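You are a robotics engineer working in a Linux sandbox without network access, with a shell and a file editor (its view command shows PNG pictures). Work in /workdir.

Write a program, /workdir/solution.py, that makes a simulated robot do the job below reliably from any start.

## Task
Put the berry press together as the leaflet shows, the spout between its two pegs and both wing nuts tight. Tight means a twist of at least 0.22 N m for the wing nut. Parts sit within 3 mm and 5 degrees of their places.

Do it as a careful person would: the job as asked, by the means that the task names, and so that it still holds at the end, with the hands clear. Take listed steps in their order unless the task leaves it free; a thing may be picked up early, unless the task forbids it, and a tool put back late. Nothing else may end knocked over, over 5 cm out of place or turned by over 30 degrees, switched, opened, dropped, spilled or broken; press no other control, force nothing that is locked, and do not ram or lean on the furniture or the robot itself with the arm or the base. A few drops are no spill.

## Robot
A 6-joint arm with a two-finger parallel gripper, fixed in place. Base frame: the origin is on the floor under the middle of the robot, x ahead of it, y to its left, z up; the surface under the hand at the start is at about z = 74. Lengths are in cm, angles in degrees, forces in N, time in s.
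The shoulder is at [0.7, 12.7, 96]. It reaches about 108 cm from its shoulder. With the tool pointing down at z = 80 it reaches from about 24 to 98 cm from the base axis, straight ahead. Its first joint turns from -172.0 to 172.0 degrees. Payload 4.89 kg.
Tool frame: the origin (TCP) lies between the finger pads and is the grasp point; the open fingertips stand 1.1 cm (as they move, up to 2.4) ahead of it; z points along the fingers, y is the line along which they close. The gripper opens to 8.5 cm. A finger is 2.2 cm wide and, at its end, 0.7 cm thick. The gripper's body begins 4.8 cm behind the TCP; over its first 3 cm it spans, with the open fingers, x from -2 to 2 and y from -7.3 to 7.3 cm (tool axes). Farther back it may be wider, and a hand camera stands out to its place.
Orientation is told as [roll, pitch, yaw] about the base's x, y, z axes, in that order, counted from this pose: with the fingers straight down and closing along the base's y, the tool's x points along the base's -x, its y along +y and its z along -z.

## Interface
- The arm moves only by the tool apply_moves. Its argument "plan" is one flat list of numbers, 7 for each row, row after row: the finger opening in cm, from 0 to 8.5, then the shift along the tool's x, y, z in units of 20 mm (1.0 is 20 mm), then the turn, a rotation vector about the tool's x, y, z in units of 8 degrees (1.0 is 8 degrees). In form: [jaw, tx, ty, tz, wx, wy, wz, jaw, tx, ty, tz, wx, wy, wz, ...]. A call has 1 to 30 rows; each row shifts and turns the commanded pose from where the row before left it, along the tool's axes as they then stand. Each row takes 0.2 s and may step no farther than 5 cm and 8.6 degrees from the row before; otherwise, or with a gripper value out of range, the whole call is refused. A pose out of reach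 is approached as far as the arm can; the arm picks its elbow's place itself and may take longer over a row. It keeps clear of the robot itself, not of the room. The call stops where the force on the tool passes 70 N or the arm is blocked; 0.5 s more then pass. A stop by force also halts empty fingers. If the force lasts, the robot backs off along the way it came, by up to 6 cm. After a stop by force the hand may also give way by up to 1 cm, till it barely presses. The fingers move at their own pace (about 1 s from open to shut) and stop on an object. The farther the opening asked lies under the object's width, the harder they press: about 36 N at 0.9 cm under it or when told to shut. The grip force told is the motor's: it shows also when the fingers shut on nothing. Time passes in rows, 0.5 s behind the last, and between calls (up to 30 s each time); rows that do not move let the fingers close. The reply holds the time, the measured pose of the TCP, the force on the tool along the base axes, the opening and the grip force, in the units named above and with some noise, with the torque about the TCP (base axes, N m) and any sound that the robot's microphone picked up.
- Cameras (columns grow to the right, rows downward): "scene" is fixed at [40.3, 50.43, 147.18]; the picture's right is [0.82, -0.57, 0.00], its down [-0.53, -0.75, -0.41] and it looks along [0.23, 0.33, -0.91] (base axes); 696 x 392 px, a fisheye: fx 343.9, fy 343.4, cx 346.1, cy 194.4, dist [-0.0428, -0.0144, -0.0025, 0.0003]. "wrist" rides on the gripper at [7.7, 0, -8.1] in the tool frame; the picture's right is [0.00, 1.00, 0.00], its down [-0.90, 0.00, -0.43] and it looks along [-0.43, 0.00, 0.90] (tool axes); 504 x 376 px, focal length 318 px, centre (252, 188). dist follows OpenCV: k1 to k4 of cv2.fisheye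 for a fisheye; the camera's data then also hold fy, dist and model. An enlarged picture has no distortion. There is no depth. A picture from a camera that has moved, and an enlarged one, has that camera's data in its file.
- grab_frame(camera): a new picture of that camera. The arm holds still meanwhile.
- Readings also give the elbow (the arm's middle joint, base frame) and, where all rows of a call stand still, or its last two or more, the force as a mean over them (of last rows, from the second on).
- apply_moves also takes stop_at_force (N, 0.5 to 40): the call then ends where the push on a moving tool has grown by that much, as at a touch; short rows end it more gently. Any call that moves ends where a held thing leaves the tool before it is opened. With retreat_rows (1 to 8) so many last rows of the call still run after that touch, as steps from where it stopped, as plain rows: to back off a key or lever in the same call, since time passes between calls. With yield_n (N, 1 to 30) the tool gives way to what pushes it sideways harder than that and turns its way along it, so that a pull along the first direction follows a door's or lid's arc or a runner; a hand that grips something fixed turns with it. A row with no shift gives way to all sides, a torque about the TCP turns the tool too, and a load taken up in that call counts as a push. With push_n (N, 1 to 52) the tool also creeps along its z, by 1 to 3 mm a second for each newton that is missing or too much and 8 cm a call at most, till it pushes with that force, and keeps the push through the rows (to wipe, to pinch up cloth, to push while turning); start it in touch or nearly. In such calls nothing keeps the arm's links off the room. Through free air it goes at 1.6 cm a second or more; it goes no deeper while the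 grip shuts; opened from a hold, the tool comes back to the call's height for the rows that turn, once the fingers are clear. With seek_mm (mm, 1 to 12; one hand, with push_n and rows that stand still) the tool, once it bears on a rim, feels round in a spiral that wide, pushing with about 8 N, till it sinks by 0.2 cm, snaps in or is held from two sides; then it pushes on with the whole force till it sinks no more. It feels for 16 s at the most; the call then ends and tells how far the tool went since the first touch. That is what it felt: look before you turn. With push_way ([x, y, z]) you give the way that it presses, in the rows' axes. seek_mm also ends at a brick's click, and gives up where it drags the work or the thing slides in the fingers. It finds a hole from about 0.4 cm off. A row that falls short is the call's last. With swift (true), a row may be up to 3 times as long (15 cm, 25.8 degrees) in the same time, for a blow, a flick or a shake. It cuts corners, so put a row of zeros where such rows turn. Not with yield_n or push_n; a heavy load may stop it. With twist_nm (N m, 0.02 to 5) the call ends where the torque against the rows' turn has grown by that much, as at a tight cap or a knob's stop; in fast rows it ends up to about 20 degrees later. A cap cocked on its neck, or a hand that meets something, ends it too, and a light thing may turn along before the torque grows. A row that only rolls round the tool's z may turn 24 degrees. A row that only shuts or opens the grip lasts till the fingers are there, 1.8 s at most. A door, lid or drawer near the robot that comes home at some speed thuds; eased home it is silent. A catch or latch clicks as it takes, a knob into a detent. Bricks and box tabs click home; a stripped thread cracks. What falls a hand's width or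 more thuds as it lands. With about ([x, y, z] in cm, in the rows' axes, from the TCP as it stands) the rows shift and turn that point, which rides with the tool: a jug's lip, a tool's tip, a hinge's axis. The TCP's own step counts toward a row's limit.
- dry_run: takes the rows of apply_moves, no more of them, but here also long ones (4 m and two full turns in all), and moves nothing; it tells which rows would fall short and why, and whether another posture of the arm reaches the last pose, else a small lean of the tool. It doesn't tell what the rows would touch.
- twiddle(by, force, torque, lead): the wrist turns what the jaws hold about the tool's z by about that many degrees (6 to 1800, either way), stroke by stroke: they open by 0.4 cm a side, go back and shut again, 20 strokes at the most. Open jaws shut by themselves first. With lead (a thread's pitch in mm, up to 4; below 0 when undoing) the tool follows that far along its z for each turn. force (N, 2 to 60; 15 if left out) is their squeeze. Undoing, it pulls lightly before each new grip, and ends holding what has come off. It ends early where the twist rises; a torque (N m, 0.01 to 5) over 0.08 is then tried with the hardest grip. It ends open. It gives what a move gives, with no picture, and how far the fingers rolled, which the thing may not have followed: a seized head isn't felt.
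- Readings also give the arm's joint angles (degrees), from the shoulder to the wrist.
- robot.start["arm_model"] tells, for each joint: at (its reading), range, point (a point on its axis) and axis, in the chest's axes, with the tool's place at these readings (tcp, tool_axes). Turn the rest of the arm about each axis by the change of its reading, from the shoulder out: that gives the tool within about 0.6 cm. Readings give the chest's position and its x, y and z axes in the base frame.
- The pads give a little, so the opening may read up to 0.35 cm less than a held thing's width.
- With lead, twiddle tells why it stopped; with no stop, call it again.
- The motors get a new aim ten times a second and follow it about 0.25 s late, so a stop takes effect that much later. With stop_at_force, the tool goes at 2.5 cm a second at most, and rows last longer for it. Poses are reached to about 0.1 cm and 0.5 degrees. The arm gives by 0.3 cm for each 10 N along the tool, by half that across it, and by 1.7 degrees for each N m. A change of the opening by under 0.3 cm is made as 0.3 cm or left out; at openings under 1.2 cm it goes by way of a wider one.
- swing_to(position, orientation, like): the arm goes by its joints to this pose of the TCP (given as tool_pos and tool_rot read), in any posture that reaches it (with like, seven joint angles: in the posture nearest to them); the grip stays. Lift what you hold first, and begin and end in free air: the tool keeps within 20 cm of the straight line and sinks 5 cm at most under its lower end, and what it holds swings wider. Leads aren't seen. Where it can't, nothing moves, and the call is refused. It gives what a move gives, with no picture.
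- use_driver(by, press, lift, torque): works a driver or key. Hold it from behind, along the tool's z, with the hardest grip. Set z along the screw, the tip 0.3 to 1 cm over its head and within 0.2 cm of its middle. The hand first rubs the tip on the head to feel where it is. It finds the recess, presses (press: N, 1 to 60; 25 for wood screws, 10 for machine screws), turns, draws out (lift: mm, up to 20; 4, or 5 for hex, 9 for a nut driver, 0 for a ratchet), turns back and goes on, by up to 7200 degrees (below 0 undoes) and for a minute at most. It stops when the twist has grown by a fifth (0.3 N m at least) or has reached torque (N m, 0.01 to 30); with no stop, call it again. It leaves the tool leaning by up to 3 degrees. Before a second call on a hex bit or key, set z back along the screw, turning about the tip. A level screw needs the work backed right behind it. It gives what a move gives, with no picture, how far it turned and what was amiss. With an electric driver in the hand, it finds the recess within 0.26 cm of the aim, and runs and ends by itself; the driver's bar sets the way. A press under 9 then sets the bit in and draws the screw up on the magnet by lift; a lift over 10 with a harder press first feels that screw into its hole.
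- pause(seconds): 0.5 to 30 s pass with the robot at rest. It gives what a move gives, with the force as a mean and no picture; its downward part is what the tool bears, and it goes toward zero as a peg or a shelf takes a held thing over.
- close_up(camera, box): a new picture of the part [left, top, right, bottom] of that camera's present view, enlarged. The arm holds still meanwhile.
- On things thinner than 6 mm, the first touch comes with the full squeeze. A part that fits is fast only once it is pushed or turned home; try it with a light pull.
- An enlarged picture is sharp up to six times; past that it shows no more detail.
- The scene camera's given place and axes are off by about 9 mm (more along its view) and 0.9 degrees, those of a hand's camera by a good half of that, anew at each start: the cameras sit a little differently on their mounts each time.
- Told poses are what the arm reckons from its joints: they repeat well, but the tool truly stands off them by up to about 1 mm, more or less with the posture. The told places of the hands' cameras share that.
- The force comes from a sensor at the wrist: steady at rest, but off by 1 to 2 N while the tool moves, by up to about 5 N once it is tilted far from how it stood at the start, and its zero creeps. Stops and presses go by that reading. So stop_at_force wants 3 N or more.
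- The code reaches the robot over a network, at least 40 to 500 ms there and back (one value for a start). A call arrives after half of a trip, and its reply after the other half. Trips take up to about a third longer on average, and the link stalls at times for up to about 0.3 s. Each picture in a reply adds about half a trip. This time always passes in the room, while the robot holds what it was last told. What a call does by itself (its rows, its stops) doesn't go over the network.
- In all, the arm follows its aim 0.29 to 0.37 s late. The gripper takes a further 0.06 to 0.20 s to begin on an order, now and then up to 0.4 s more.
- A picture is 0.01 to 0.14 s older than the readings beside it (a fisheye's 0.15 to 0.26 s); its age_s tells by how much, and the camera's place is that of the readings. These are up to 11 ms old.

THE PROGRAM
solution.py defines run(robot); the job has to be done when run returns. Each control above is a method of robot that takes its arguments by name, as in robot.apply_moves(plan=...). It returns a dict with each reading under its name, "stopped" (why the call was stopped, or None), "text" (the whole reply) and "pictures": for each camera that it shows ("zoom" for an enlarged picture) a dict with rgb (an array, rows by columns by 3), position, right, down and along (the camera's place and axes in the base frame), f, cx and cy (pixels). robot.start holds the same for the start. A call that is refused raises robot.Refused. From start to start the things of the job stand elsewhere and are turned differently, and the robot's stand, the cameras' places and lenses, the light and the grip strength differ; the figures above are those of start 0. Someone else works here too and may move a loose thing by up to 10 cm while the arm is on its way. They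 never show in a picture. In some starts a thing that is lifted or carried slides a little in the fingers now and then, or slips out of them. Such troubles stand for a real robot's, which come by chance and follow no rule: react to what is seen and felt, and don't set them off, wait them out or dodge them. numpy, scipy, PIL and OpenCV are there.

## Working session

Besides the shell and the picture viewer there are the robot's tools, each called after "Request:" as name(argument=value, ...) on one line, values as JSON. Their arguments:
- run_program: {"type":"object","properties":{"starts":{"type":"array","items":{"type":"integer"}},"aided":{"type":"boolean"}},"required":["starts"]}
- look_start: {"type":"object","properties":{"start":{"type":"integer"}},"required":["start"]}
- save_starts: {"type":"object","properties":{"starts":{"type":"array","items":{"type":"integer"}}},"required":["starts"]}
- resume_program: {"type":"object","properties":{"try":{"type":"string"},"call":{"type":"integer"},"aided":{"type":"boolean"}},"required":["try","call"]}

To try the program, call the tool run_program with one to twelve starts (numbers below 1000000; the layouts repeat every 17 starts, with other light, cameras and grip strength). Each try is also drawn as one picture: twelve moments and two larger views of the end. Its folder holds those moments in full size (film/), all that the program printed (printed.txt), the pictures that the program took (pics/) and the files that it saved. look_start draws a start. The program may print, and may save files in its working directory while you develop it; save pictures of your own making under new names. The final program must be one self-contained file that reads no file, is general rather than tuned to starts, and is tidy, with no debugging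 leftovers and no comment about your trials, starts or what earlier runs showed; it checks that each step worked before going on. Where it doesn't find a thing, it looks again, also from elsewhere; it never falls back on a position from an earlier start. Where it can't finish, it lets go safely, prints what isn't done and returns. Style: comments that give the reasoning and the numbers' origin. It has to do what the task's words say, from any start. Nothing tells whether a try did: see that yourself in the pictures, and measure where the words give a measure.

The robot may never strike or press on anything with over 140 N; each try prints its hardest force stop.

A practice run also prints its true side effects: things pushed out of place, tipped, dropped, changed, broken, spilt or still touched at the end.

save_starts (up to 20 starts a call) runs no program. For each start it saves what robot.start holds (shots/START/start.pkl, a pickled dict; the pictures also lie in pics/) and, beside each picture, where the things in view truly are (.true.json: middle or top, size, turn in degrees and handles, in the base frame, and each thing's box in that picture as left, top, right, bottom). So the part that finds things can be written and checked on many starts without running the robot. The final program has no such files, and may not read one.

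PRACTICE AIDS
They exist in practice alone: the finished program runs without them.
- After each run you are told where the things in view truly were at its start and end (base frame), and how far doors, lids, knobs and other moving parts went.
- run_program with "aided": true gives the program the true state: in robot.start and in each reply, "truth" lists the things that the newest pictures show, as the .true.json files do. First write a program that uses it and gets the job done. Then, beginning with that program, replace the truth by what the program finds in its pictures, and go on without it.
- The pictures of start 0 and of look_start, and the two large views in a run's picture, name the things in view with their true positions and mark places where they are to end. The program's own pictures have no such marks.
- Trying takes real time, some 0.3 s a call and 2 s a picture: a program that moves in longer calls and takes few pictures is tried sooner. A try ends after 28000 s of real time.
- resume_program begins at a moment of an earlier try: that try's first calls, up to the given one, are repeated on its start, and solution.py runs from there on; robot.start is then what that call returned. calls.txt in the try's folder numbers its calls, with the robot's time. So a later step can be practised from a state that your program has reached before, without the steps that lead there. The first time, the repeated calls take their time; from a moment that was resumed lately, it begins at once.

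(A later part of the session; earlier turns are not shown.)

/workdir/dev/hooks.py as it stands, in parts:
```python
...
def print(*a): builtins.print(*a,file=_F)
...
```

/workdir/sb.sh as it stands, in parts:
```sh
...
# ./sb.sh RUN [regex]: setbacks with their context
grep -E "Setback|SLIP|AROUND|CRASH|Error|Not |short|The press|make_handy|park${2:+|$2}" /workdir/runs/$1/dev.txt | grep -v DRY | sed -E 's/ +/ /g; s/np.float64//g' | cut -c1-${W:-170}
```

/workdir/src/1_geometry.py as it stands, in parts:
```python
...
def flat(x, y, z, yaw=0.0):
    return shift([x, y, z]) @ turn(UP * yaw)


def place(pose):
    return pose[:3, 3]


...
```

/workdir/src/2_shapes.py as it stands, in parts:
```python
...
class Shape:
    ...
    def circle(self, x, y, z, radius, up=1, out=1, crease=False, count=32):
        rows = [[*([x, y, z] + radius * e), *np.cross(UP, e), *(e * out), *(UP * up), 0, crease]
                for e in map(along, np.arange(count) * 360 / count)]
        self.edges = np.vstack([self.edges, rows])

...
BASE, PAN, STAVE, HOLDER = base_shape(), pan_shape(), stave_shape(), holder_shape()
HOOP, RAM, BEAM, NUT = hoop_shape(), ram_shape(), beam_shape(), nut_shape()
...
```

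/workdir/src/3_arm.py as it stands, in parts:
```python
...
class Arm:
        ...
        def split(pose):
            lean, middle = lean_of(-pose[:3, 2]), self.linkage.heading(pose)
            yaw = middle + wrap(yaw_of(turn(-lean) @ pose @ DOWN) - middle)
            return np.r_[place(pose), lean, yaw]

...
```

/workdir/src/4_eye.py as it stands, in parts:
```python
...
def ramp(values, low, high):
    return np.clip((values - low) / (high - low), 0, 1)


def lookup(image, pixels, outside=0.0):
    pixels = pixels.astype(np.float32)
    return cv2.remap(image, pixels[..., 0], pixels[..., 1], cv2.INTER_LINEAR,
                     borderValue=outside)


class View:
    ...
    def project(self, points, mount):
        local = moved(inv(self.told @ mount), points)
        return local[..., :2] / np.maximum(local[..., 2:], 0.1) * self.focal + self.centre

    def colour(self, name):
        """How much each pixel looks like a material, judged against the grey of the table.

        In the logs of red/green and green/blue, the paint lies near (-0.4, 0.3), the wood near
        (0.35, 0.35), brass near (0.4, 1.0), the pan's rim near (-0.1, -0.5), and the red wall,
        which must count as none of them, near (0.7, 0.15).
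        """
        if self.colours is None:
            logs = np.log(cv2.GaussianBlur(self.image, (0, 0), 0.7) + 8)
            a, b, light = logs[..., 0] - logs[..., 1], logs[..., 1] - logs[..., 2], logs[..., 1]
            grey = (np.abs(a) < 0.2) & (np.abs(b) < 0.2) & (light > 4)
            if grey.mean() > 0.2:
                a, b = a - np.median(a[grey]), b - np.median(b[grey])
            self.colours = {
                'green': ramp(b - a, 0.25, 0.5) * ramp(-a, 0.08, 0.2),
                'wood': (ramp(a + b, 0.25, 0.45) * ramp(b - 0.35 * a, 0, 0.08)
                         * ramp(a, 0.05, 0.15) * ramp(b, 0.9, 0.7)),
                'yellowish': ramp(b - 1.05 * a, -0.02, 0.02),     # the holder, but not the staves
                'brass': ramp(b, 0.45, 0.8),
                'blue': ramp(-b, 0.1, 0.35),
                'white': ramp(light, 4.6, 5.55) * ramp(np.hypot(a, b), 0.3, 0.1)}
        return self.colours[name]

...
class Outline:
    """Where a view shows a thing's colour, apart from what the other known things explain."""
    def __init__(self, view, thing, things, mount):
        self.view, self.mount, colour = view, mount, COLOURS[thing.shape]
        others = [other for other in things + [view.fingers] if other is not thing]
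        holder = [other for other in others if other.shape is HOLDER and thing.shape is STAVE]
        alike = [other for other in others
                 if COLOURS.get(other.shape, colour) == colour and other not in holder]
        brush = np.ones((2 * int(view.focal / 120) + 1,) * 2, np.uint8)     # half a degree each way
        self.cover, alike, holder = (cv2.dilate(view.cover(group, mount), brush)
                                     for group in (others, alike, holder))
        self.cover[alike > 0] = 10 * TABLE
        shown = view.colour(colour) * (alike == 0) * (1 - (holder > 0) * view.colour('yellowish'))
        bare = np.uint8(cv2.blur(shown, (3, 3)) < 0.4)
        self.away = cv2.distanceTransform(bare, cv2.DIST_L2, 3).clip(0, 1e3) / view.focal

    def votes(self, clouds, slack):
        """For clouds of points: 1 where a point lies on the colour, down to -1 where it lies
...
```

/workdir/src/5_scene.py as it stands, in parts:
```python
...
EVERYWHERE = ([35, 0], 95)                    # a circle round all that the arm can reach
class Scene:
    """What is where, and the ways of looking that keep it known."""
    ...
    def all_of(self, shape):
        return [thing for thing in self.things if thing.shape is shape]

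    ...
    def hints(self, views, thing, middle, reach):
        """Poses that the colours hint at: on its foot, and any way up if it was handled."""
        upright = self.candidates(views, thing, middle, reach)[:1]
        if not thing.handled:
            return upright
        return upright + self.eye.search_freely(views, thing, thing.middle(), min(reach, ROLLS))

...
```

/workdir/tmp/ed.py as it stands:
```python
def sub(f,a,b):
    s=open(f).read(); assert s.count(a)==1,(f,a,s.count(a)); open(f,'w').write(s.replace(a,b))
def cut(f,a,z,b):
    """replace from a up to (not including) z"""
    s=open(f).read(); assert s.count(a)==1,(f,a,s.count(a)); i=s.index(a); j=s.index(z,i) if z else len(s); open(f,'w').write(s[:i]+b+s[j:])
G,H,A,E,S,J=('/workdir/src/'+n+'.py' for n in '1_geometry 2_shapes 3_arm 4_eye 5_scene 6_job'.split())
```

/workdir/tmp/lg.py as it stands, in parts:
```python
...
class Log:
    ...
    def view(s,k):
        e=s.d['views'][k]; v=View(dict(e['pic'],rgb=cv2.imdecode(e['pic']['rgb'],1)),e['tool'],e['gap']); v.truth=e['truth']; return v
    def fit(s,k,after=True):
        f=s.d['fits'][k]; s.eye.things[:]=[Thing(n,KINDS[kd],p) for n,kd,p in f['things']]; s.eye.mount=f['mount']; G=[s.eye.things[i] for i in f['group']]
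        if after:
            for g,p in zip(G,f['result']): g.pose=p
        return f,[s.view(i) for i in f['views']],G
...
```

Request:
run_program(starts=[46,103,104,105,106,107,108,109,110,111,112,113], aided=true)

```text
start 46: the program ran to its end; ended at 1712 s after 969 calls; force stops 0; side effects: none; picture: runs/081_start46/film.png
truly, at the start (base frame, cm): juice pan middle [79.0, -38.5, 75.4], turned -93.0 degrees; press stave middle [57.8, 23.0, 80.3], turned -30.0 degrees; press stave middle [55.3, 18.7, 80.3], turned -30.0 degrees; press stave middle [52.8, 14.3, 80.3], turned -30.0 degrees; press stave middle [50.4, 10.0, 80.3], turned -30.0 degrees; press stave middle [63.7, 19.7, 80.3], turned -30.0 degrees; press stave middle [61.2, 15.3, 80.3], turned -30.0 degrees; press stave middle [58.8, 11.0, 80.3], turned -30.0 degrees; press stave middle [56.3, 6.6, 80.3], turned -30.0 degrees; basket hoop middle [81.4, 14.3, 75.1], turned 21.0 degrees; press ram middle [81.7, 33.3, 80.0], turned -5.0 degrees; press beam middle [67.7, -51.4, 75.1], turned -2.0 degrees; wing nut middle [43.9, -54.4, 75.2], turned -75.0 degrees
truly, at the end (base frame, cm): juice pan middle [62.7, -13.5, 78.0], turned -90.0 degrees; press stave middle [58.8, -13.4, 82.5], turned 89.0 degrees; press stave middle [60.5, -9.5, 82.5], turned -135.0 degrees; press stave middle [68.5, -17.5, 82.5], turned -135.0 degrees; press stave middle [64.5, -7.8, 82.5], turned 179.0 degrees; press stave middle [60.5, -17.5, 82.5], turned 134.0 degrees; press stave middle [68.5, -9.4, 82.5], turned 134.0 degrees; press stave middle [70.3, -13.5, 82.5], turned -91.0 degrees; press stave middle [64.6, -19.2, 82.5], turned 179.0 degrees; basket hoop middle [64.5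, -13.5, 87.2], turned -46.0 degrees; press ram middle [64.5, -13.6, 84.8], turned -95.0 degrees; press beam middle [64.5, -13.5, 91.9], turned 90.0 degrees; wing nut middle [64.5, -3.1, 94.1], turned -95.0 degrees; wing nut middle [64.5, -23.9, 94.2], turned -150.0 degrees; berry press base middle [64.5, -13.5, 84.8], turned -90.0 degrees

start 103: the program ran to its end; ended at 1720 s after 923 calls; force stops 0; side effects: none; picture: runs/081_start103/film.png
truly, at the start (base frame, cm): juice pan middle [56.1, -51.0, 75.4], turned -91.0 degrees; press stave middle [54.8, 9.1, 80.3], turned -31.0 degrees; press stave middle [52.3, 4.8, 80.3], turned -31.0 degrees; press stave middle [49.7, 0.5, 80.3], turned -31.0 degrees; press stave middle [47.2, -3.8, 80.3], turned -31.0 degrees; press stave middle [60.7, 5.7, 80.3], turned -31.0 degrees; press stave middle [58.1, 1.4, 80.3], turned -31.0 degrees; press stave middle [55.6, -2.9, 80.3], turned -31.0 degrees; press stave middle [53.0, -7.2, 80.3], turned -31.0 degrees; basket hoop middle [82.9, -2.0, 75.1], turned -20.0 degrees; press ram middle [83.8, 15.7, 80.0], turned 17.0 degrees; press beam middle [60.8, -63.8, 75.1], turned 2.0 degrees; wing nut middle [45.3, -71.6, 75.2], turned -64.0 degrees; wing nut middle [52.1, -75.9, 75.2], turned 32.0 degrees; berry press base middle [59.5, -28.5, 84.8], turned -90.0 degrees; stave holder middle [53.9, 1.0, 75.4], turned -121.0 degrees
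truly, at the end (base frame, cm): juice pan middle [57.7, -28.5, 78.0], turned -90.0 degrees; press stave middle [53.8, -28.5, 82.5], turned 90.0 degrees; press stave middle [55.5, -24.4, 82.5], turned 45.0 degrees; press stave middle [63.6, -32.5, 82.5], turned -135.0 degrees; press stave middle [59.5, -22.8, 82.5], turned -179.0 degrees; press stave middle [55.5, -32.6, 82.5], turned -44.0 degrees; press stave middle [63.5, -24.5, 82.5], turned -44.0 degrees; press stave middle [65.2, -28.5, 82.5], turned -89.0 degrees; press stave middle [59.5, -34.3, 82.5], turned -179.0 degrees; basket hoop middle [59.4, -28.5, 87.2], turned -90.0 degrees; press ram middle [59.5, -28.5, 84.8], turned -73.0 degrees; press beam middle [59.4, -28.5, 91.9], turned -90.0 degrees; wing nut middle [59.5, -18.1, 94.1], turned -75.0 degrees; wing nut middle [59.5, -38.9, 94.2], turned 8.0 degrees; berry press base middle [59.5, -28.5, 84.8], turned -90.0 degrees

start 104: the program ran to its end; ended at 1541 s after 883 calls; force stops 0; side effects: none; picture: runs/081_start104/film.png
truly, at the start (base frame, cm): juice pan middle [76.6, 16.8, 75.4], turned -49.0 degrees; press stave middle [24.9, 46.5, 80.3], turned 15.0 degrees; press stave middle [26.2, 41.6, 80.3], turned 15.0 degrees; press stave middle [27.5, 36.8, 80.3], turned 15.0 degrees; press stave middle [28.8, 32.0, 80.3], turned 15.0 degrees; press stave middle [31.5, 48.2, 80.3], turned 15.0 degrees; press stave middle [32.8, 43.4, 80.3], turned 15.0 degrees; press stave middle [34.1, 38.6, 80.3], turned 15.0 degrees; press stave middle [35.4, 33.8, 80.3], turned 15.0 degrees; basket hoop middle [62.1, 60.0, 75.1], turned -135.0 degrees; press ram middle [43.5, 70.1, 80.0], turned 171.0 degrees; press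 beam middle [84.1, 3.6, 75.1], turned 46.0 degrees; wing nut middle [91.1, -0.1, 75.2], turned 153.0 degrees; wing nut middle [100.6, 6.0, 75.2], turned -133.0 degrees; berry press base middle [58.7, 32.5, 84.8], turned -45.0 degrees
truly, at the end (base frame, cm): juice pan middle [57.5, 31.2, 78.0], turned -45.0 degrees; press stave middle [54.8, 28.5, 82.5], turned 134.0 degrees; press stave middle [53.0, 32.5, 82.5], turned 90.0 degrees; press stave middle [64.4, 32.6, 82.5], turned -91.0 degrees; press stave middle [54.7, 36.6, 82.5], turned -136.0 degrees; press stave middle [58.8, 26.8, 82.5], turned 0.0 degrees; press stave middle [58.7, 38.2, 82.5], turned 179.0 degrees; press stave middle [62.8, 36.6, 82.5], turned -46.0 degrees; press stave middle [62.8, 28.6, 82.5], turned -136.0 degrees; basket hoop middle [58.7, 32.5, 87.1], turned 179.0 degrees; press ram middle [58.6, 32.5, 84.8], turned 126.0 degrees; press beam middle [58.8, 32.5, 91.9], turned -45.0 degrees; wing nut middle [51.3, 39.9, 94.1], turned 177.0 degrees; wing nut middle [66.0, 25.2, 94.2], turned -127.0 degrees; berry press base middle [58.7, 32.5, 84.8], turned -45.0 degrees; leaflet middle [88.5, 42.0, 87.3], turned -40.0 degrees

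start 105: the program ran to its end; ended at 2477 s after 1378 calls; force stops 0; side effects: none; picture: runs/081_start105/film.png
truly, at the start (base frame, cm): juice pan middle [89.5, 33.6, 75.4], turned -20.0 degrees; press stave middle [33.9, 63.0, 80.3], turned 19.0 degrees; press stave middle [35.5, 58.2, 80.3], turned 19.0 degrees; press stave middle [37.1, 53.5, 80.3], turned 19.0 degrees; press stave middle [38.7, 48.7, 80.3], turned 19.0 degrees; press stave middle [40.3, 65.1, 80.3], turned 19.0 degrees; press stave middle [41.9, 60.4, 80.3], turned 19.0 degrees; press stave middle [43.5, 55.7, 80.3], turned 19.0 degrees; press stave middle [45.1, 50.9, 80.3], turned 19.0 degrees; basket hoop middle [52.4, 76.5, 75.1], turned 159.0 degrees; press ram middle [36.1, 88.3, 80.0], turned 48.0 degrees; press beam middle [73.1, 11.9, 75.1], turned 84.0 degrees; wing nut middle [95.9, 2.3, 75.2], turned 45.0 degrees; wing nut middle [102.1, 13.0, 75.2], turned 167.0 degrees; berry press base middle [62.2, 43.1, 84.8], turned -45.0 degrees
truly, at the end (base frame, cm): juice pan middle [60.9, 41.9, 78.0], turned -45.0 degrees; press stave middle [58.3, 39.1, 82.5], turned 136.0 degrees; press stave middle [56.5, 43.1, 82.5], turned 91.0 degrees; press stave middle [67.9, 43.2, 82.5], turned -88.0 degrees; press stave middle [58.1, 47.2, 82.5], turned -134.0 degrees; press stave middle [62.3, 37.5, 82.5], turned 1.0 degrees; press stave middle [66.2, 47.2, 82.5], turned -43.0 degrees; press stave middle [66.3, 39.1, 82.5], turned -134.0 degrees; basket hoop middle [62.3, 43.2, 87.1], turned 91.0 degrees; press ram middle [62.3, 43.1, 84.8], turned 6.0 degrees; press beam middle [62.2, 43.1, 91.9], turned -45.0 degrees; wing nut middle [69.6, 35.8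, 94.2], turned 86.0 degrees; wing nut middle [66.0, -5.0, 74.9], turned -68.0 degrees; leaflet middle [91.4, 67.0, 87.3], turned -45.0 degrees; berry press base middle [62.2, 43.1, 84.8], turned -45.0 degrees

start 106: the program ran to its end; ended at 1490 s after 880 calls; force stops 0; side effects: none; picture: runs/081_start106/film.png
truly, at the start (base frame, cm): juice pan middle [52.6, -61.3, 75.4], turned -92.0 degrees; press stave middle [58.5, -6.5, 80.3], turned -2.0 degrees; press stave middle [58.3, -11.5, 80.3], turned -2.0 degrees; press stave middle [58.2, -16.5, 80.3], turned -2.0 degrees; press stave middle [58.0, -21.5, 80.3], turned -2.0 degrees; press stave middle [65.3, -6.7, 80.3], turned -2.0 degrees; press stave middle [65.1, -11.7, 80.3], turned -2.0 degrees; press stave middle [65.0, -16.7, 80.3], turned -2.0 degrees; press stave middle [64.8, -21.7, 80.3], turned -2.0 degrees; basket hoop middle [88.5, -13.4, 75.1], turned 96.0 degrees; press ram middle [46.8, 7.0, 80.0], turned -147.0 degrees; press beam middle [50.5, -77.0, 75.1], turned -7.0 degrees; wing nut middle [33.1, -71.4, 75.2], turned 19.0 degrees; wing nut middle [49.0, -87.3, 75.2], turned 154.0 degrees; stave holder middle [61.6, -14.1, 75.4], turned -92.0 degrees
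truly, at the end (base frame, cm): juice pan middle [57.7, -38.5, 78.0], turned -90.0 degrees; press stave middle [53.8, -38.5, 82.5], turned 91.0 degrees; press stave middle [55.5, -34.4, 82.5], turned 46.0 degrees; press stave middle [63.5, -42.4, 82.5], turned -134.0 degrees; press stave middle [59.4, -32.7, 82.5], turned -179.0 degrees; press stave middle [55.4, -42.4, 82.5], turned -45.0 degrees; press stave middle [63.5, -34.4, 82.5], turned -43.0 degrees; press stave middle [65.2, -38.5, 82.5], turned -89.0 degrees; press stave middle [59.5, -44.1, 82.5], turned 1.0 degrees; basket hoop middle [59.5, -38.4, 87.2], turned 1.0 degrees; press ram middle [59.5, -38.5, 84.8], turned 123.0 degrees; press beam middle [59.5, -38.4, 91.9], turned 89.0 degrees; wing nut middle [59.5, -48.9, 94.2], turned -149.0 degrees; wing nut middle [59.5, -28.1, 94.2], turned -97.0 degrees; berry press base middle [59.5, -38.5, 84.8], turned -90.0 degrees; leaflet middle [88.2, -48.7, 87.3], turned -103.0 degrees

start 107: the program ran to its end; ended at 1788 s after 1066 calls; force stops 0; side effects: none; picture: runs/081_start107/film.png
truly, at the start (base frame, cm): juice pan middle [67.7, 19.8, 75.4], turned -45.0 degrees; press stave middle [22.0, 54.9, 80.3], turned 48.0 degrees; press stave middle [25.7, 51.5, 80.3], turned 48.0 degrees; press stave middle [29.5, 48.2, 80.3], turned 48.0 degrees; press stave middle [33.2, 44.9, 80.3], turned 48.0 degrees; press stave middle [26.5, 60.0, 80.3], turned 48.0 degrees; press stave middle [30.3, 56.6, 80.3], turned 48.0 degrees; press stave middle [34.0, 53.3, 80.3], turned 48.0 degrees; press stave middle [37.7, 50.0, 80.3], turned 48.0 degrees; basket hoop middle [35.2, 75.6, 75.1], turned 131.0 degrees; press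 ram middle [15.6, 64.6, 80.0], turned -15.0 degrees; press beam middle [78.6, 14.0, 75.1], turned 45.0 degrees; wing nut middle [76.6, 1.6, 75.2], turned -32.0 degrees; stave holder middle [29.9, 52.4, 75.4], turned -42.0 degrees
truly, at the end (base frame, cm): juice pan middle [50.3, 38.3, 78.0], turned -45.0 degrees; press stave middle [47.7, 35.6, 82.5], turned 135.0 degrees; press stave middle [45.9, 39.7, 82.5], turned 90.0 degrees; press stave middle [57.3, 39.7, 82.5], turned -89.0 degrees; press stave middle [47.6, 43.6, 82.5], turned -135.0 degrees; press stave middle [51.6, 33.9, 82.5], turned 0.0 degrees; press stave middle [51.6, 45.3, 82.5], turned 180.0 degrees; press stave middle [55.6, 43.6, 82.5], turned -44.0 degrees; press stave middle [55.6, 35.6, 82.5], turned 45.0 degrees; basket hoop middle [51.7, 39.7, 87.2], turned 135.0 degrees; press ram middle [51.6, 39.7, 84.8], turned -59.0 degrees; press beam middle [51.7, 39.6, 91.9], turned -45.0 degrees; wing nut middle [44.3, 47.0, 94.2], turned -81.0 degrees; wing nut middle [59.0, 32.2, 94.2], turned -63.0 degrees; berry press base middle [51.6, 39.6, 84.8], turned -45.0 degrees; leaflet middle [71.4, 65.5, 87.3], turned -56.0 degrees

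start 108: the program ran to its end; ended at 2027 s after 1061 calls; force stops 0; side effects: none; picture: runs/081_start108/film.png
truly, at the start (base frame, cm): juice pan middle [75.9, 7.8, 75.4], turned -45.0 degrees; press stave middle [27.1, 43.7, 80.3], turned 34.0 degrees; press stave middle [29.9, 39.5, 80.3], turned 34.0 degrees; press stave middle [32.7, 35.4, 80.3], turned 34.0 degrees; press stave middle [35.5, 31.3, 80.3], turned 34.0 degrees; press stave middle [32.7, 47.5, 80.3], turned 34.0 degrees; press stave middle [35.5, 43.4, 80.3], turned 34.0 degrees; press stave middle [38.3, 39.2, 80.3], turned 34.0 degrees; press stave middle [41.1, 35.1, 80.3], turned 34.0 degrees; basket hoop middle [63.8, 55.0, 75.1], turned 134.0 degrees; press ram middle [46.6, 66.6, 80.0], turned -179.0 degrees; press beam middle [90.8, 4.0, 75.1], turned 46.0 degrees; wing nut middle [78.9, -8.6, 75.2], turned -122.0 degrees; wing nut middle [99.8, -1.0, 75.2], turned -133.0 degrees; berry press base middle [62.2, 29.0, 84.8], turned -45.0 degrees
truly, at the end (base frame, cm): juice pan middle [61.0, 27.7, 78.0], turned -44.0 degrees; press stave middle [58.3, 24.9, 82.5], turned 135.0 degrees; press stave middle [56.6, 29.0, 82.5], turned 90.0 degrees; press stave middle [67.9, 29.1, 82.5], turned -90.0 degrees; press stave middle [62.3, 23.4, 82.5], turned 0.0 degrees; press stave middle [62.2, 34.7, 82.5], turned -179.0 degrees; press stave middle [66.3, 33.1, 82.5], turned -45.0 degrees; basket hoop middle [62.2, 29.2, 87.2], turned 90.0 degrees; press ram middle [62.3, 29.0, 84.8], turned 137.0 degrees; press beam middle [62.3, 29.0, 91.9], turned -45.0 degrees; wing nut middle [69.6, 21.7, 94.2], turned -171.0 degrees; wing nut middle [54.9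, 36.4, 94.2], turned 27.0 degrees; berry press base middle [62.2, 29.0, 84.8], turned -45.0 degrees; leaflet middle [94.6, 41.3, 87.3], turned -29.0 degrees

start 109: the program ran to its end; ended at 1764 s after 916 calls; force stops 0; side effects: none; picture: runs/081_start109/film.png
truly, at the start (base frame, cm): juice pan middle [72.6, 18.5, 75.4], turned -41.0 degrees; press stave middle [20.6, 48.7, 80.3], turned 47.0 degrees; press stave middle [24.2, 45.3, 80.3], turned 47.0 degrees; press stave middle [27.9, 41.8, 80.3], turned 47.0 degrees; press stave middle [31.5, 38.4, 80.3], turned 47.0 degrees; press stave middle [25.3, 53.7, 80.3], turned 47.0 degrees; press stave middle [28.9, 50.2, 80.3], turned 47.0 degrees; press stave middle [32.6, 46.8, 80.3], turned 47.0 degrees; press stave middle [36.2, 43.3, 80.3], turned 47.0 degrees; basket hoop middle [46.7, 61.0, 75.1], turned 97.0 degrees; press ram middle [36.8, 78.5, 80.0], turned 151.0 degrees; press beam middle [82.3, 10.2, 75.1], turned 46.0 degrees; wing nut middle [73.5, -7.8, 75.2], turned -164.0 degrees; wing nut middle [98.9, 13.0, 75.2], turned 37.0 degrees; stave holder middle [28.4, 46.0, 75.4], turned -43.0 degrees
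truly, at the end (base frame, cm): juice pan middle [53.8, 34.8, 78.0], turned -45.0 degrees; press stave middle [51.1, 32.1, 82.5], turned 135.0 degrees; press stave middle [49.4, 36.1, 82.5], turned 90.0 degrees; press stave middle [60.7, 36.1, 82.5], turned -90.0 degrees; press stave middle [51.1, 40.1, 82.5], turned -134.0 degrees; press stave middle [55.1, 30.4, 82.5], turned 0.0 degrees; press stave middle [55.1, 41.8, 82.5], turned -180.0 degrees; press stave middle [59.1, 40.1, 82.5], turned -45.0 degrees; press stave middle [59.1, 32.1, 82.5], turned -135.0 degrees; basket hoop middle [55.0, 36.1, 87.1], turned -134.0 degrees; press ram middle [55.1, 36.1, 84.8], turned 107.0 degrees; press beam middle [55.2, 36.0, 91.9], turned -45.0 degrees; wing nut middle [47.8, 43.4, 94.1], turned -3.0 degrees; wing nut middle [62.5, 28.7, 94.2], turned 32.0 degrees; berry press base middle [55.1, 36.1, 84.8], turned -45.0 degrees; leaflet middle [85.0, 51.8, 87.3], turned -43.0 degrees

start 110: the program ran to its end; ended at 1645 s after 884 calls; force stops 0; side effects: none; picture: runs/081_start110/film.png
truly, at the start (base frame, cm): juice pan middle [82.7, 24.1, 75.4], turned -46.0 degrees; press stave middle [36.8, 57.0, 80.3], turned 36.0 degrees; press stave middle [39.8, 52.9, 80.3], turned 36.0 degrees; press stave middle [42.7, 48.9, 80.3], turned 36.0 degrees; press stave middle [45.6, 44.8, 80.3], turned 36.0 degrees; press stave middle [42.4, 60.9, 80.3], turned 36.0 degrees; press stave middle [45.3, 56.9, 80.3], turned 36.0 degrees; press stave middle [48.2, 52.8, 80.3], turned 36.0 degrees; press stave middle [51.1, 48.8, 80.3], turned 36.0 degrees; basket hoop middle [58.0, 67.7, 75.1], turned -101.0 degrees; press ram middle [27.7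, 69.9, 80.0], turned -103.0 degrees; press beam middle [94.6, 14.8, 75.1], turned 42.0 degrees; wing nut middle [75.8, -10.8, 75.2], turned 96.0 degrees; wing nut middle [103.0, 13.6, 75.2], turned -78.0 degrees
truly, at the end (base frame, cm): juice pan middle [64.4, 38.3, 78.0], turned -45.0 degrees; press stave middle [61.7, 35.6, 82.5], turned 134.0 degrees; press stave middle [60.0, 39.6, 82.5], turned 89.0 degrees; press stave middle [71.4, 39.6, 82.5], turned -90.0 degrees; press stave middle [61.6, 43.6, 82.5], turned -136.0 degrees; press stave middle [65.7, 33.9, 82.5], turned 0.0 degrees; press stave middle [65.8, 45.3, 82.5], turned 179.0 degrees; press stave middle [69.8, 43.6, 82.5], turned -45.0 degrees; press stave middle [69.7, 35.6, 82.5], turned 45.0 degrees; basket hoop middle [65.6, 39.6, 87.1], turned 180.0 degrees; press ram middle [65.7, 39.7, 84.8], turned -148.0 degrees; press beam middle [65.8, 39.5, 91.9], turned -45.0 degrees; wing nut middle [58.4, 47.0, 94.1], turned 113.0 degrees; wing nut middle [73.1, 32.2, 94.3], turned 12.0 degrees; berry press base middle [65.8, 39.6, 84.8], turned -45.0 degrees

start 111: the program ran to its end; ended at 1777 s after 980 calls; force stops 0; side effects: none; picture: runs/081_start111/film.png
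truly, at the start (base frame, cm): juice pan middle [83.8, -57.8, 75.4], turned 176.0 degrees; press stave middle [57.9, 6.4, 80.3], turned 8.0 degrees; press stave middle [58.5, 1.5, 80.3], turned 8.0 degrees; press stave middle [59.2, -3.5, 80.3], turned 8.0 degrees; press stave middle [59.9, -8.4, 80.3], turned 8.0 degrees; press stave middle [64.6, 7.3, 80.3], turned 8.0 degrees; press stave middle [65.3, 2.4, 80.3], turned 8.0 degrees; press stave middle [65.9, -2.6, 80.3], turned 8.0 degrees; press stave middle [66.6, -7.6, 80.3], turned 8.0 degrees; basket hoop middle [95.7, -2.6, 75.1], turned -160.0 degrees; press ram middle [79.9, 18.1, 80.0], turned -123.0 degrees; press beam middle [54.1, -63.9, 75.1], turned -109.0 degrees; wing nut middle [64.2, -64.8, 75.2], turned -141.0 degrees; wing nut middle [74.4, -76.3, 75.2], turned 177.0 degrees; stave holder middle [62.2, -0.6, 75.4], turned -82.0 degrees
truly, at the end (base frame, cm): juice pan middle [72.7, -28.5, 78.0], turned -90.0 degrees; press stave middle [68.8, -28.5, 82.5], turned 91.0 degrees; press stave middle [70.5, -24.5, 82.5], turned 45.0 degrees; press stave middle [78.4, -32.6, 82.5], turned -134.0 degrees; press stave middle [74.5, -22.8, 82.5], turned -180.0 degrees; press stave middle [70.5, -32.5, 82.5], turned -44.0 degrees; press stave middle [78.5, -24.4, 82.5], turned -45.0 degrees; press stave middle [80.2, -28.4, 82.5], turned -89.0 degrees; press stave middle [74.5, -34.2, 82.5], turned -179.0 degrees; basket hoop middle [74.5, -28.4, 87.2], turned 90.0 degrees; press ram middle [74.5, -28.4, 84.8], turned 147.0 degrees; press beam middle [74.5, -28.5, 91.9], turned 90.0 degrees; wing nut middle [74.5, -38.9, 94.4], turned -128.0 degrees; wing nut middle [74.5, -18.1, 94.0],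 turned -38.0 degrees; berry press base middle [74.5, -28.5, 84.8], turned -90.0 degrees

start 112: the program ran to its end; ended at 1741 s after 940 calls; force stops 0; side effects: none; picture: runs/081_start112/film.png
truly, at the start (base frame, cm): juice pan middle [86.7, 6.7, 75.4], turned -38.0 degrees; press stave middle [31.9, 39.0, 80.3], turned 40.0 degrees; press stave middle [35.1, 35.1, 80.3], turned 40.0 degrees; press stave middle [38.3, 31.3, 80.3], turned 40.0 degrees; press stave middle [41.5, 27.5, 80.3], turned 40.0 degrees; press stave middle [37.1, 43.3, 80.3], turned 40.0 degrees; press stave middle [40.3, 39.5, 80.3], turned 40.0 degrees; press stave middle [43.5, 35.7, 80.3], turned 40.0 degrees; press stave middle [46.7, 31.8, 80.3], turned 40.0 degrees; basket hoop middle [54.0, 49.6, 75.1], turned 53.0 degrees; press ram middle [26.7, 51.5, 80.0], turned -100.0 degrees; press beam middle [58.9, -1.0, 75.1], turned -56.0 degrees; stave holder middle [39.3, 35.4, 75.4], turned -50.0 degrees; berry press base middle [65.8, 25.5, 84.8], turned -45.0 degrees
truly, at the end (base frame, cm): juice pan middle [64.5, 24.2, 78.0], turned -44.0 degrees; press stave middle [61.8, 21.4, 82.5], turned 134.0 degrees; press stave middle [60.1, 25.5, 82.5], turned 89.0 degrees; press stave middle [71.4, 25.6, 82.5], turned -90.0 degrees; press stave middle [61.6, 29.4, 82.5], turned -136.0 degrees; press stave middle [65.9, 19.8, 82.5], turned -1.0 degrees; press stave middle [65.6, 31.1, 82.5], turned 1.0 degrees; press stave middle [69.7, 29.6, 82.5], turned -45.0 degrees; press stave middle [69.8, 21.5, 82.5], turned -135.0 degrees; basket hoop middle [65.8, 25.4, 87.2], turned -1.0 degrees; press ram middle [65.8, 25.5, 84.8], turned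 -144.0 degrees; press beam middle [65.9, 25.4, 91.9], turned 135.0 degrees; wing nut middle [73.1, 18.1, 94.2], turned 51.0 degrees; wing nut middle [58.4, 32.8, 94.1], turned -175.0 degrees; berry press base middle [65.8, 25.5, 84.8], turned -45.0 degrees

start 113: the program ran to its end; ended at 1946 s after 1007 calls; force stops 0; side effects: none; picture: runs/081_start113/film.png
truly, at the start (base frame, cm): juice pan middle [87.4, 19.3, 75.4], turned 135.0 degrees; press stave middle [37.6, 55.6, 80.3], turned 29.0 degrees; press stave middle [40.0, 51.2, 80.3], turned 29.0 degrees; press stave middle [42.4, 46.8, 80.3], turned 29.0 degrees; press stave middle [44.8, 42.4, 80.3], turned 29.0 degrees; press stave middle [43.6, 58.9, 80.3], turned 29.0 degrees; press stave middle [46.0, 54.5, 80.3], turned 29.0 degrees; press stave middle [48.4, 50.1, 80.3], turned 29.0 degrees; press stave middle [50.8, 45.7, 80.3], turned 29.0 degrees; basket hoop middle [62.6, 63.2, 75.1], turned 65.0 degrees; press ram middle [48.1, 74.9, 80.0], turned -149.0 degrees; press beam middle [93.2, 5.9, 75.1], turned 47.0 degrees; wing nut middle [83.8, -14.1, 75.2], turned -61.0 degrees; wing nut middle [94.8, -5.6, 75.2], turned -44.0 degrees; stave holder middle [44.2, 50.6, 75.4], turned -61.0 degrees
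truly, at the end (base frame, cm): juice pan middle [64.5, 31.2, 78.0], turned -45.0 degrees; press stave middle [61.7, 28.4, 82.5], turned 134.0 degrees; press stave middle [60.0, 32.4, 82.5], turned 89.0 degrees; press stave middle [71.4, 32.5, 82.5], turned -91.0 degrees; press stave middle [65.7, 26.7, 82.5], turned -1.0 degrees; press stave middle [65.8, 38.2, 82.5], turned 180.0 degrees; press stave middle [69.7, 36.5, 82.5], turned -46.0 degrees; basket hoop middle [65.8, 32.5, 87.1], turned 0.0 degrees; press ram middle [65.6, 32.5, 84.8], turned 166.0 degrees; press beam middle [65.8, 32.4, 91.9], turned -45.0 degrees; wing nut middle [73.1, 25.2, 94.2], turned -151.0 degrees; wing nut middle [58.4, 39.9, 94.2], turned 17.0 degrees; berry press base middle [65.8, 32.5, 84.8], turned -45.0 degrees; leaflet middle [92.5, 48.5, 87.3], turned -41.0 degrees
```

```bash
cd /workdir; cat > ov.sh <<'EOF'
#!/bin/bash
# ./ov.sh RUN: one line a start
for d in /workdir/runs/$1_start*; do echo -n "${d##*start}: "; grep -oE "Setback.*|GAUGE.*|stopped .* short|PUSHED|Not done.{20}|The press is|CRASH" $d/dev.txt | sed -E 's/Setback: (the )?//; s/ out of the fingers//; s/GAUGE seen/G/; s/ felt /\//; s/\.$//' | uniq -c | sed -E 's/^ +1 //; s/^ +//' | tr '\n' ';'; echo -n " staves:"; awk '/STEP 12 /,0' $d/dev.txt | grep -oE " s[0-9]+\(" | sort -u | wc -l; done
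EOF
chmod +x ov.sh; ./ov.sh 081; awk '/STEP 15 /,0' runs/081_start105/dev.txt | grep -vE "COLOUR|DRY|fit[0-9]+ base|TRUE|locate|aim_at|load" | sed -E 's/ +/ /g; s/np.float64//g' | cut -c1-150 | head -48
```

```text
103: wing nut is not where it was;The press is; staves:8
104: The press is; staves:8
105: pan slipped;G 1.19/1.21;G 1.18/0.90;G 2.27/2.10;wing nut slipped;7 wing nut is not to be found;Not done: run the wing nuts ; staves:8
106: The press is; staves:8
107: PUSHED;The press is; staves:8
108: pan slipped;G 0.67/0.34;G 1.89/1.84;PUSHED;beam slipped;The press is; staves:8
109: G 0.38/0.23;stave slipped;hoop slipped;The press is; staves:8
110: beam is not where it was;The press is; staves:8
111: a wing nut does not get tight;The press is; staves:8
112: The press is; staves:8
113: The press is; staves:8
46: G 0.37/0.20;fingers missed the wing nut;The press is; staves:8
[704 1272s v124] ==== STEP 15 fit_nut 1
[708 1277s v126] fit175 wing nut 0.92 by [-0.19 0.05 0. ] [ 0. 0. -160.6] err(0.00,0.11,0.02 w0.4 t0.0/0)
[708 1277s v126] take wing nut
[712 1282s v127] fit176 wing nut 0.95 by [0.09 0.02 0. ] [0. 0. 0.3] err(0.09,0.12,0.02 w0.6 t0.0/0)
[720 1295s v127] grip (2.16, 18, 30) cost 1.0 at [101.6 13.2 81. ]
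[720 1295s v127] put 0
[722 1295s v127] > heard: thud | stopped in row 30: the held thing left the tool [76.15, 23.3, 104.99] [0.1, 0.0, -1.0] -0.02 0.0
[723 1304s v127] SLIP wing nut [76. 22.8 74.3] tool [76.15, 23.3, 104.99]
Setback: the wing nut slipped out of the fingers.
[723 1304s v127] recover
[725 1304s v127] AROUND [('nut', 66.0, -5.0, 74.9, -68.0, 129)]
[753 1351s v136] fit178 wing nut 0.10 by [-0.04 -0.05 0. ] [ 0.5 -0.3 0.4] err(1.17,9.27,-15.97 w-61.6 t0.6/0)
[753 1351s v136] fit179 wing nut 0.11 by [-0.01 0. 0.01] [ 0.3 -0.4 0.3] err(1.16,9.26,-15.96 w-61.4 t1.0/0)
[753 1351s v136] fit180 wing nut 0.10 by [-0.01 0. 0. ] [ 0. -0. 0.2] err(1.17,9.26,-15.97 w-41.4 t0.6/0)
[753 1351s v136] fit181 wing nut 0.16 by [-0.03 0.01 -0. ] [ 0.2 -0.4 -0.2] err(1.15,9.24,-15.97 w-21.9 t1.0/0)
[753 1351s v136] fit182 wing nut 0.21 by [-0. 0.05 -0.01] [-0.6 -0.7 1. ] err(1.12,9.27,-15.98 w-0.7 t1.4/0)
[753 1351s v136] fit183 wing nut 0.34 by [-0.14 0.55 0.09] [-3.7 -4. 8.5] err(0.67,8.99,-15.88 w27.0 t6.0/0)
[753 1351s v136] fit184 wing nut 0.27 by [0.11 0.44 0.01] [ 1. -0.4 -5.5] err(0.75,9.10,-15.97 w32.9 t1.1/0)
[753 1351s v136] fit185 wing nut 0.14 by [0.02 0.03 0.01] [-0.7 -0.1 2. ] err(1.14,9.25,-15.96 w60.4 t1.3/0)
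[753 1351s v136] fit186 wing nut 0.11 by [ 0.02 -0.01 0.01] [ 0.6 0.3 -0.5] err(1.15,9.28,-15.97 w77.8 t0.2/0)
[753 1351s v136] fit187 wing nut 0.11 by [ 0. -0.01 0.01] [-0.1 -0.2 -1. ] err(1.17,9.28,-15.96 w-82.7 t0.6/0)
[753 1351s v136] fallen? False [70.3 44.9 77.1] err(0.67,8.99,-15.88 w27.0 t6.0/0)
[763 1375s v139] fit188 wing nut 0.00 by [ 0. -0. -0.] [-0. -0. -0.] err(6.65,-12.66,-18.71 w-54.2 t18.4/0)
[763 1375s v139] fit189 wing nut 0.00 by [ 0. -0. -0.] [-0. -0. 0.] err(6.65,-12.66,-18.71 w-54.2 t18.4/0)
[763 1375s v139] fit190 wing nut 0.00 by [ 0. -0. -0.] [-0. 0. -0.] err(6.65,-12.66,-18.71 w-33.2 t18.4/0)
[763 1375s v139] fit191 wing nut 0.00 by [-0. -0. -0.] [-0. 0. -0.] err(6.65,-12.66,-18.71 w-12.3 t18.4/0)
[763 1375s v139] fit192 wing nut 0.00 by [ 0. -0. -0.] [-0. -0. -0.] err(6.65,-12.66,-18.71 w8.2 t18.4/0)
[763 1375s v139] fit193 wing nut 0.00 by [-0. -0. -0.] [-0. 0. -0.] err(6.65,-12.66,-18.71 w27.9 t18.4/0)
[763 1375s v139] fit194 wing nut 0.00 by [0. 0. 0.] [ 0. -0. 0.] err(6.65,-12.66,-18.71 w47.1 t18.4/0)
[763 1375s v139] fit195 wing nut 0.00 by [ 0. -0. -0.] [-0. -0. 0.] err(6.65,-12.66,-18.71 w66.1 t18.4/0)
[763 1375s v139] fit196 wing nut 0.00 by [ 0. -0. -0.] [ 0. 0. -0.] err(6.65,-12.66,-18.71 w85.3 t18.4/0)
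[763 1375s v139] fit197 wing nut 0.00 by [-0. 0. -0.] [0. 0. 0.] err(6.65,-12.66,-18.71 w-74.8 t18.4/0)
[763 1375s v139] fallen? False [76. 22.8 74.3] err(6.65,-12.66,-18.71 w-54.2 t18.4/0)
[763 1375s v139] survey 15
[812 1459s v154] fit198 wing nut 0.00 by [-0. 0. -0.] [-0. -0. -0.] err(18.10,9.20,-18.98 w-38.0 t0.0/0)
[812 1459s v154] fit199 wing nut 0.00 by [-0. 0. -0.] [-0. -0. -0.] err(18.10,9.20,-18.98 w-38.0 t0.0/0)
[812 1459s v154] fit200 wing nut 0.00 by [ 0. 0. -0.] [ 0. 0. -0.] err(18.10,9.20,-18.98 w-18.0 t0.0/0)
[812 1459s v154] fit201 wing nut 0.00 by [-0. 0. -0.] [-0. -0. -0.] err(18.10,9.20,-18.98 w2.0 t0.0/0)
[812 1459s v154] fit202 wing nut 0.00 by [ 0. 0. -0.] [-0. -0. -0.] err(18.10,9.20,-18.98 w22.0 t0.0/0)
[812 1459s v154] fit203 wing nut 0.00 by [ 0. 0. -0.] [-0. -0. -0.] err(18.10,9.20,-18.97 w42.0 t0.0/0)
[812 1459s v154] fit204 wing nut 0.00 by [ 0. 0. -0.] [-0. 0. -0.] err(18.10,9.20,-18.97 w62.0 t0.0/0)
[812 1459s v154] fit205 wing nut 0.00 by [ 0. 0. -0.] [-0. 0. 0.] err(18.10,9.20,-18.98 w82.0 t0.0/0)
[812 1459s v154] fit206 wing nut 0.00 by [ 0. -0. 0.] [0. 0. 0.] err(18.10,9.20,-18.97 w-78.0 t0.0/0)
[812 1459s v154] fit207 wing nut 0.00 by [ 0. 0. -0.] [ 0. 0. -0.] err(18.10,9.20,-18.97 w-58.0 t0.0/0)
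[812 1459s v154] fallen? False [87.7 45. 74. ] err(18.10,9.20,-18.97 w82.0 t0.0/0)
Setback: the wing nut is not to be found.
[812 1459s v154] recover
[814 1459s v154] AROUND [('nut', 66.0, -5.0, 74.9, -68.0, 129)]
```

```bash
cd /workdir; cat tmp/lg.py | head -30; cat > tmp/t_s.py <<'EOF'
exec(open('/workdir/tmp/lg.py').read().split("if __name__")[0])
L=Log('081_start105'); f,V,G=L.fit(198); th=G[0]; eye=L.eye
th.pose=flat(76,22.8,74.3,0); views=[L.view(k) for k in range(140,152)]
p=np.array([66,-5,74.9]); tiles=[]
for v in views:
    u=v.project(p[None],eye.mount)[0]; o=Outline(v,th,eye.things,eye.mount)
    if (u>0).all() and (u<v.size).all():
        print(np.round(u),o.votes(p[None,None],0.7)[0],lookup(o.cover,u[None,None]))
        im=np.hstack([v.image,np.dstack([v.colour('brass')*255,(o.away==0)*255,(o.cover>0)*120])]).astype(np.uint8).copy()
        for d in (0,504): cv2.circle(im,(int(u[0])+d,int(u[1])),25,(0,255,255),1)
        tiles.append(im)
cv2.imwrite('/workdir/tmp/m.png',np.vstack(tiles)[...,::-1])
EOF
python3 tmp/t_s.py
```

```text
import sys,time,glob,pickle,cv2,numpy as np
np.set_printoptions(suppress=True,precision=2,linewidth=170)
exec(''.join(open(f).read() for f in sorted(glob.glob('/workdir/src/[0-9]_*.py'))))
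KINDS={'juice pan':PAN,'press stave':STAVE,'basket hoop':HOOP,'press ram':RAM,'press beam':BEAM,'wing nut':NUT,'berry press base':BASE,'stave holder':HOLDER,'leaflet':LEAFLET}
def mont(ims,n,name='/workdir/tmp/m.png',s=1):
    ims=[cv2.resize(i,(int(504*s),int(376*s)),interpolation=cv2.INTER_AREA if s<1 else cv2.INTER_CUBIC) for i in ims]
    while len(ims)%n: ims.append(ims[0]*0)
    cv2.imwrite(name,np.vstack([np.hstack(ims[k:k+n]) for k in range(0,len(ims),n)])[:,:,::-1])
class Log:
    def __init__(s,run):
        s.d=pickle.load(open(glob.glob(f'/workdir/runs/{run}/log.pkl')[0],'rb')); r=type('R',(),{})(); r.start=s.d['start']; s.arm=Arm(r,[]); s.eye=Eye(s.arm)
    def view(s,k):
        e=s.d['views'][k]; v=View(dict(e['pic'],rgb=cv2.imdecode(e['pic']['rgb'],1)),e['tool'],e['gap']); v.truth=e['truth']; return v
    def fit(s,k,after=True):
        f=s.d['fits'][k]; s.eye.things[:]=[Thing(n,KINDS[kd],p) for n,kd,p in f['things']]; s.eye.mount=f['mount']; G=[s.eye.things[i] for i in f['group']]
        if after:
            for g,p in zip(G,f['result']): g.pose=p
        return f,[s.view(i) for i in f['views']],G
    def draw(s,v,ths,sc=1):
        eye=s.eye; im=cv2.resize(np.uint8(v.image),None,fx=sc,fy=sc,interpolation=cv2.INTER_CUBIC)
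        for th in ths:
            oth=[q for o in eye.things if o is not th for q in o.planes()]
            P,A,O,C,X=eye.edge_marks(v,th,oth,.12); g=(C*np.exp(-.5*(O/X/1.5)**2)).max(1) if len(P) else []
            for p,q in zip(v.project(P,eye.mount),g): cv2.circle(im,tuple(int(((t+.5)*sc-.5)*16) for t in p),20,(0,255,255) if q>.5 else (255,0,0),-1,cv2.LINE_AA,4)
        return im
if __name__=='__main__':
    # lg.py run ncols scale f12 v30 ...
    L=Log(sys.argv[1]); I=[]; sc=float(sys.argv[3])
    for a in sys.argv[4:]:
        if a[0]=='v': I.append(np.uint8(L.view(int(a[1:])).image))
[ 29. 130.] [[0.99]] [[0.]]
[225. 191.] [[0.5]] [[0.]]
[416. 158.] [[0.74]] [[0.]]
```

View /workdir/tmp/m.png

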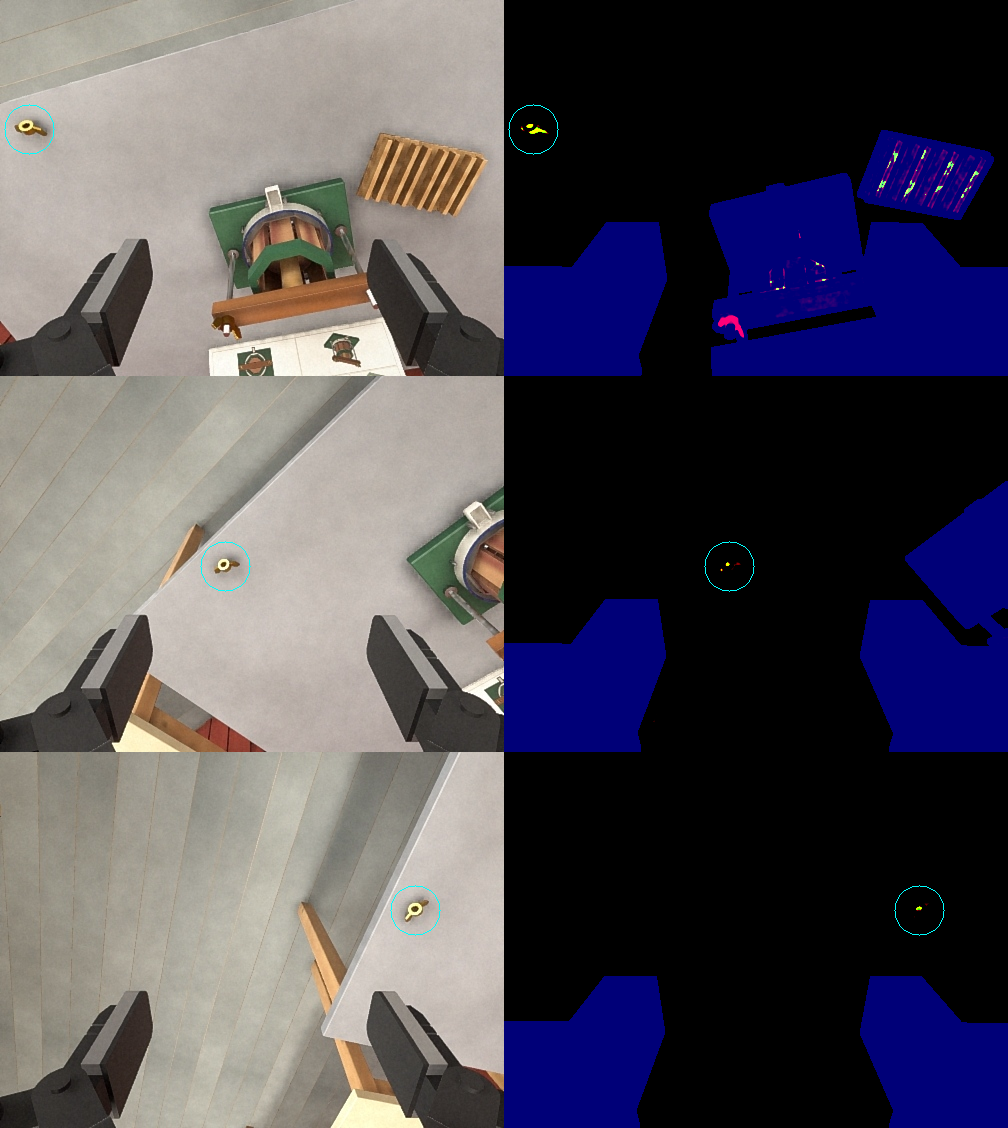

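```bash
cd /workdir/tmp && cat > e84.py <<'EOF'
from ed import *
sub(E,'''                'brass': ramp(b, 0.45, 0.8),
''','''                'brass': ramp(b, 0.45, 0.8),
                'pale brass': ramp(b - 1.4 * np.abs(a), 0.03, 0.1) * ramp(b, 0.15, 0.3),
''')
sub(E,'''        bare = np.uint8(''','''        if thing.shape is NUT:                # from afar, the table's grey runs into its few pixels
            shown = np.maximum(shown, view.colour('pale brass') * (self.cover == 0))
        bare = np.uint8(''')
EOF
python3 e84.py; cd ..; python3 tmp/t_s.py; cat > tmp/t_s2.py <<'EOF'
exec(open('/workdir/tmp/lg.py').read().split("if __name__")[0])
import re
L=Log('081_start105'); f,V,G=L.fit(198); th=G[0]; sc=Scene(L.arm); sc.eye=L.eye; sc.base,sc.holder=sc.all_of(BASE)+sc.all_of(HOLDER); th.handled=True
for v0 in [int(x) for x in re.findall(r'v(\d+)\] survey 15',open('/workdir/runs/081_start105/dev.txt').read())][-7:][:5]:
    th.pose=flat(76,22.8,74.3,0); views=[L.view(k) for k in range(v0+1,v0+13)]; t=time.time()
    H=sc.hints(views,th,*EVERYWHERE); print(v0,len(H),*[np.round(place(h)) for h in H[:6]],round(time.time()-t))
EOF
python3 tmp/t_s2.py
```

```text
[ 29. 130.] [[1.]] [[0.]]
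[225. 191.] [[0.93]] [[0.]]
[416. 158.] [[1.]] [[0.]]
139 23 [88. 45. 74.] [66. -6. 76.] [66. -6. 75.] [64. -5. 77.] [65. -5. 76.] [64. -4. 76.] 8
166 18 [88. 45. 74.] [65. -5. 76.] [65. -5. 77.] [66. -6. 75.] [65. -5. 76.] [66. -5. 75.] 8
196 22 [87. 45. 74.] [65. -5. 76.] [65. -5. 76.] [66. -5. 75.] [66. -6. 76.] [65. -5. 75.] 8
226 20 [87. 45. 74.] [65. -5. 76.] [66. -5. 74.] [66. -5. 74.] [66. -6. 75.] [65. -5. 76.] 8
256 25 [87. 45. 74.] [65. -5. 76.] [66. -5. 74.] [66. -6. 75.] [66. -5. 76.] [65. -5. 76.] 8
```

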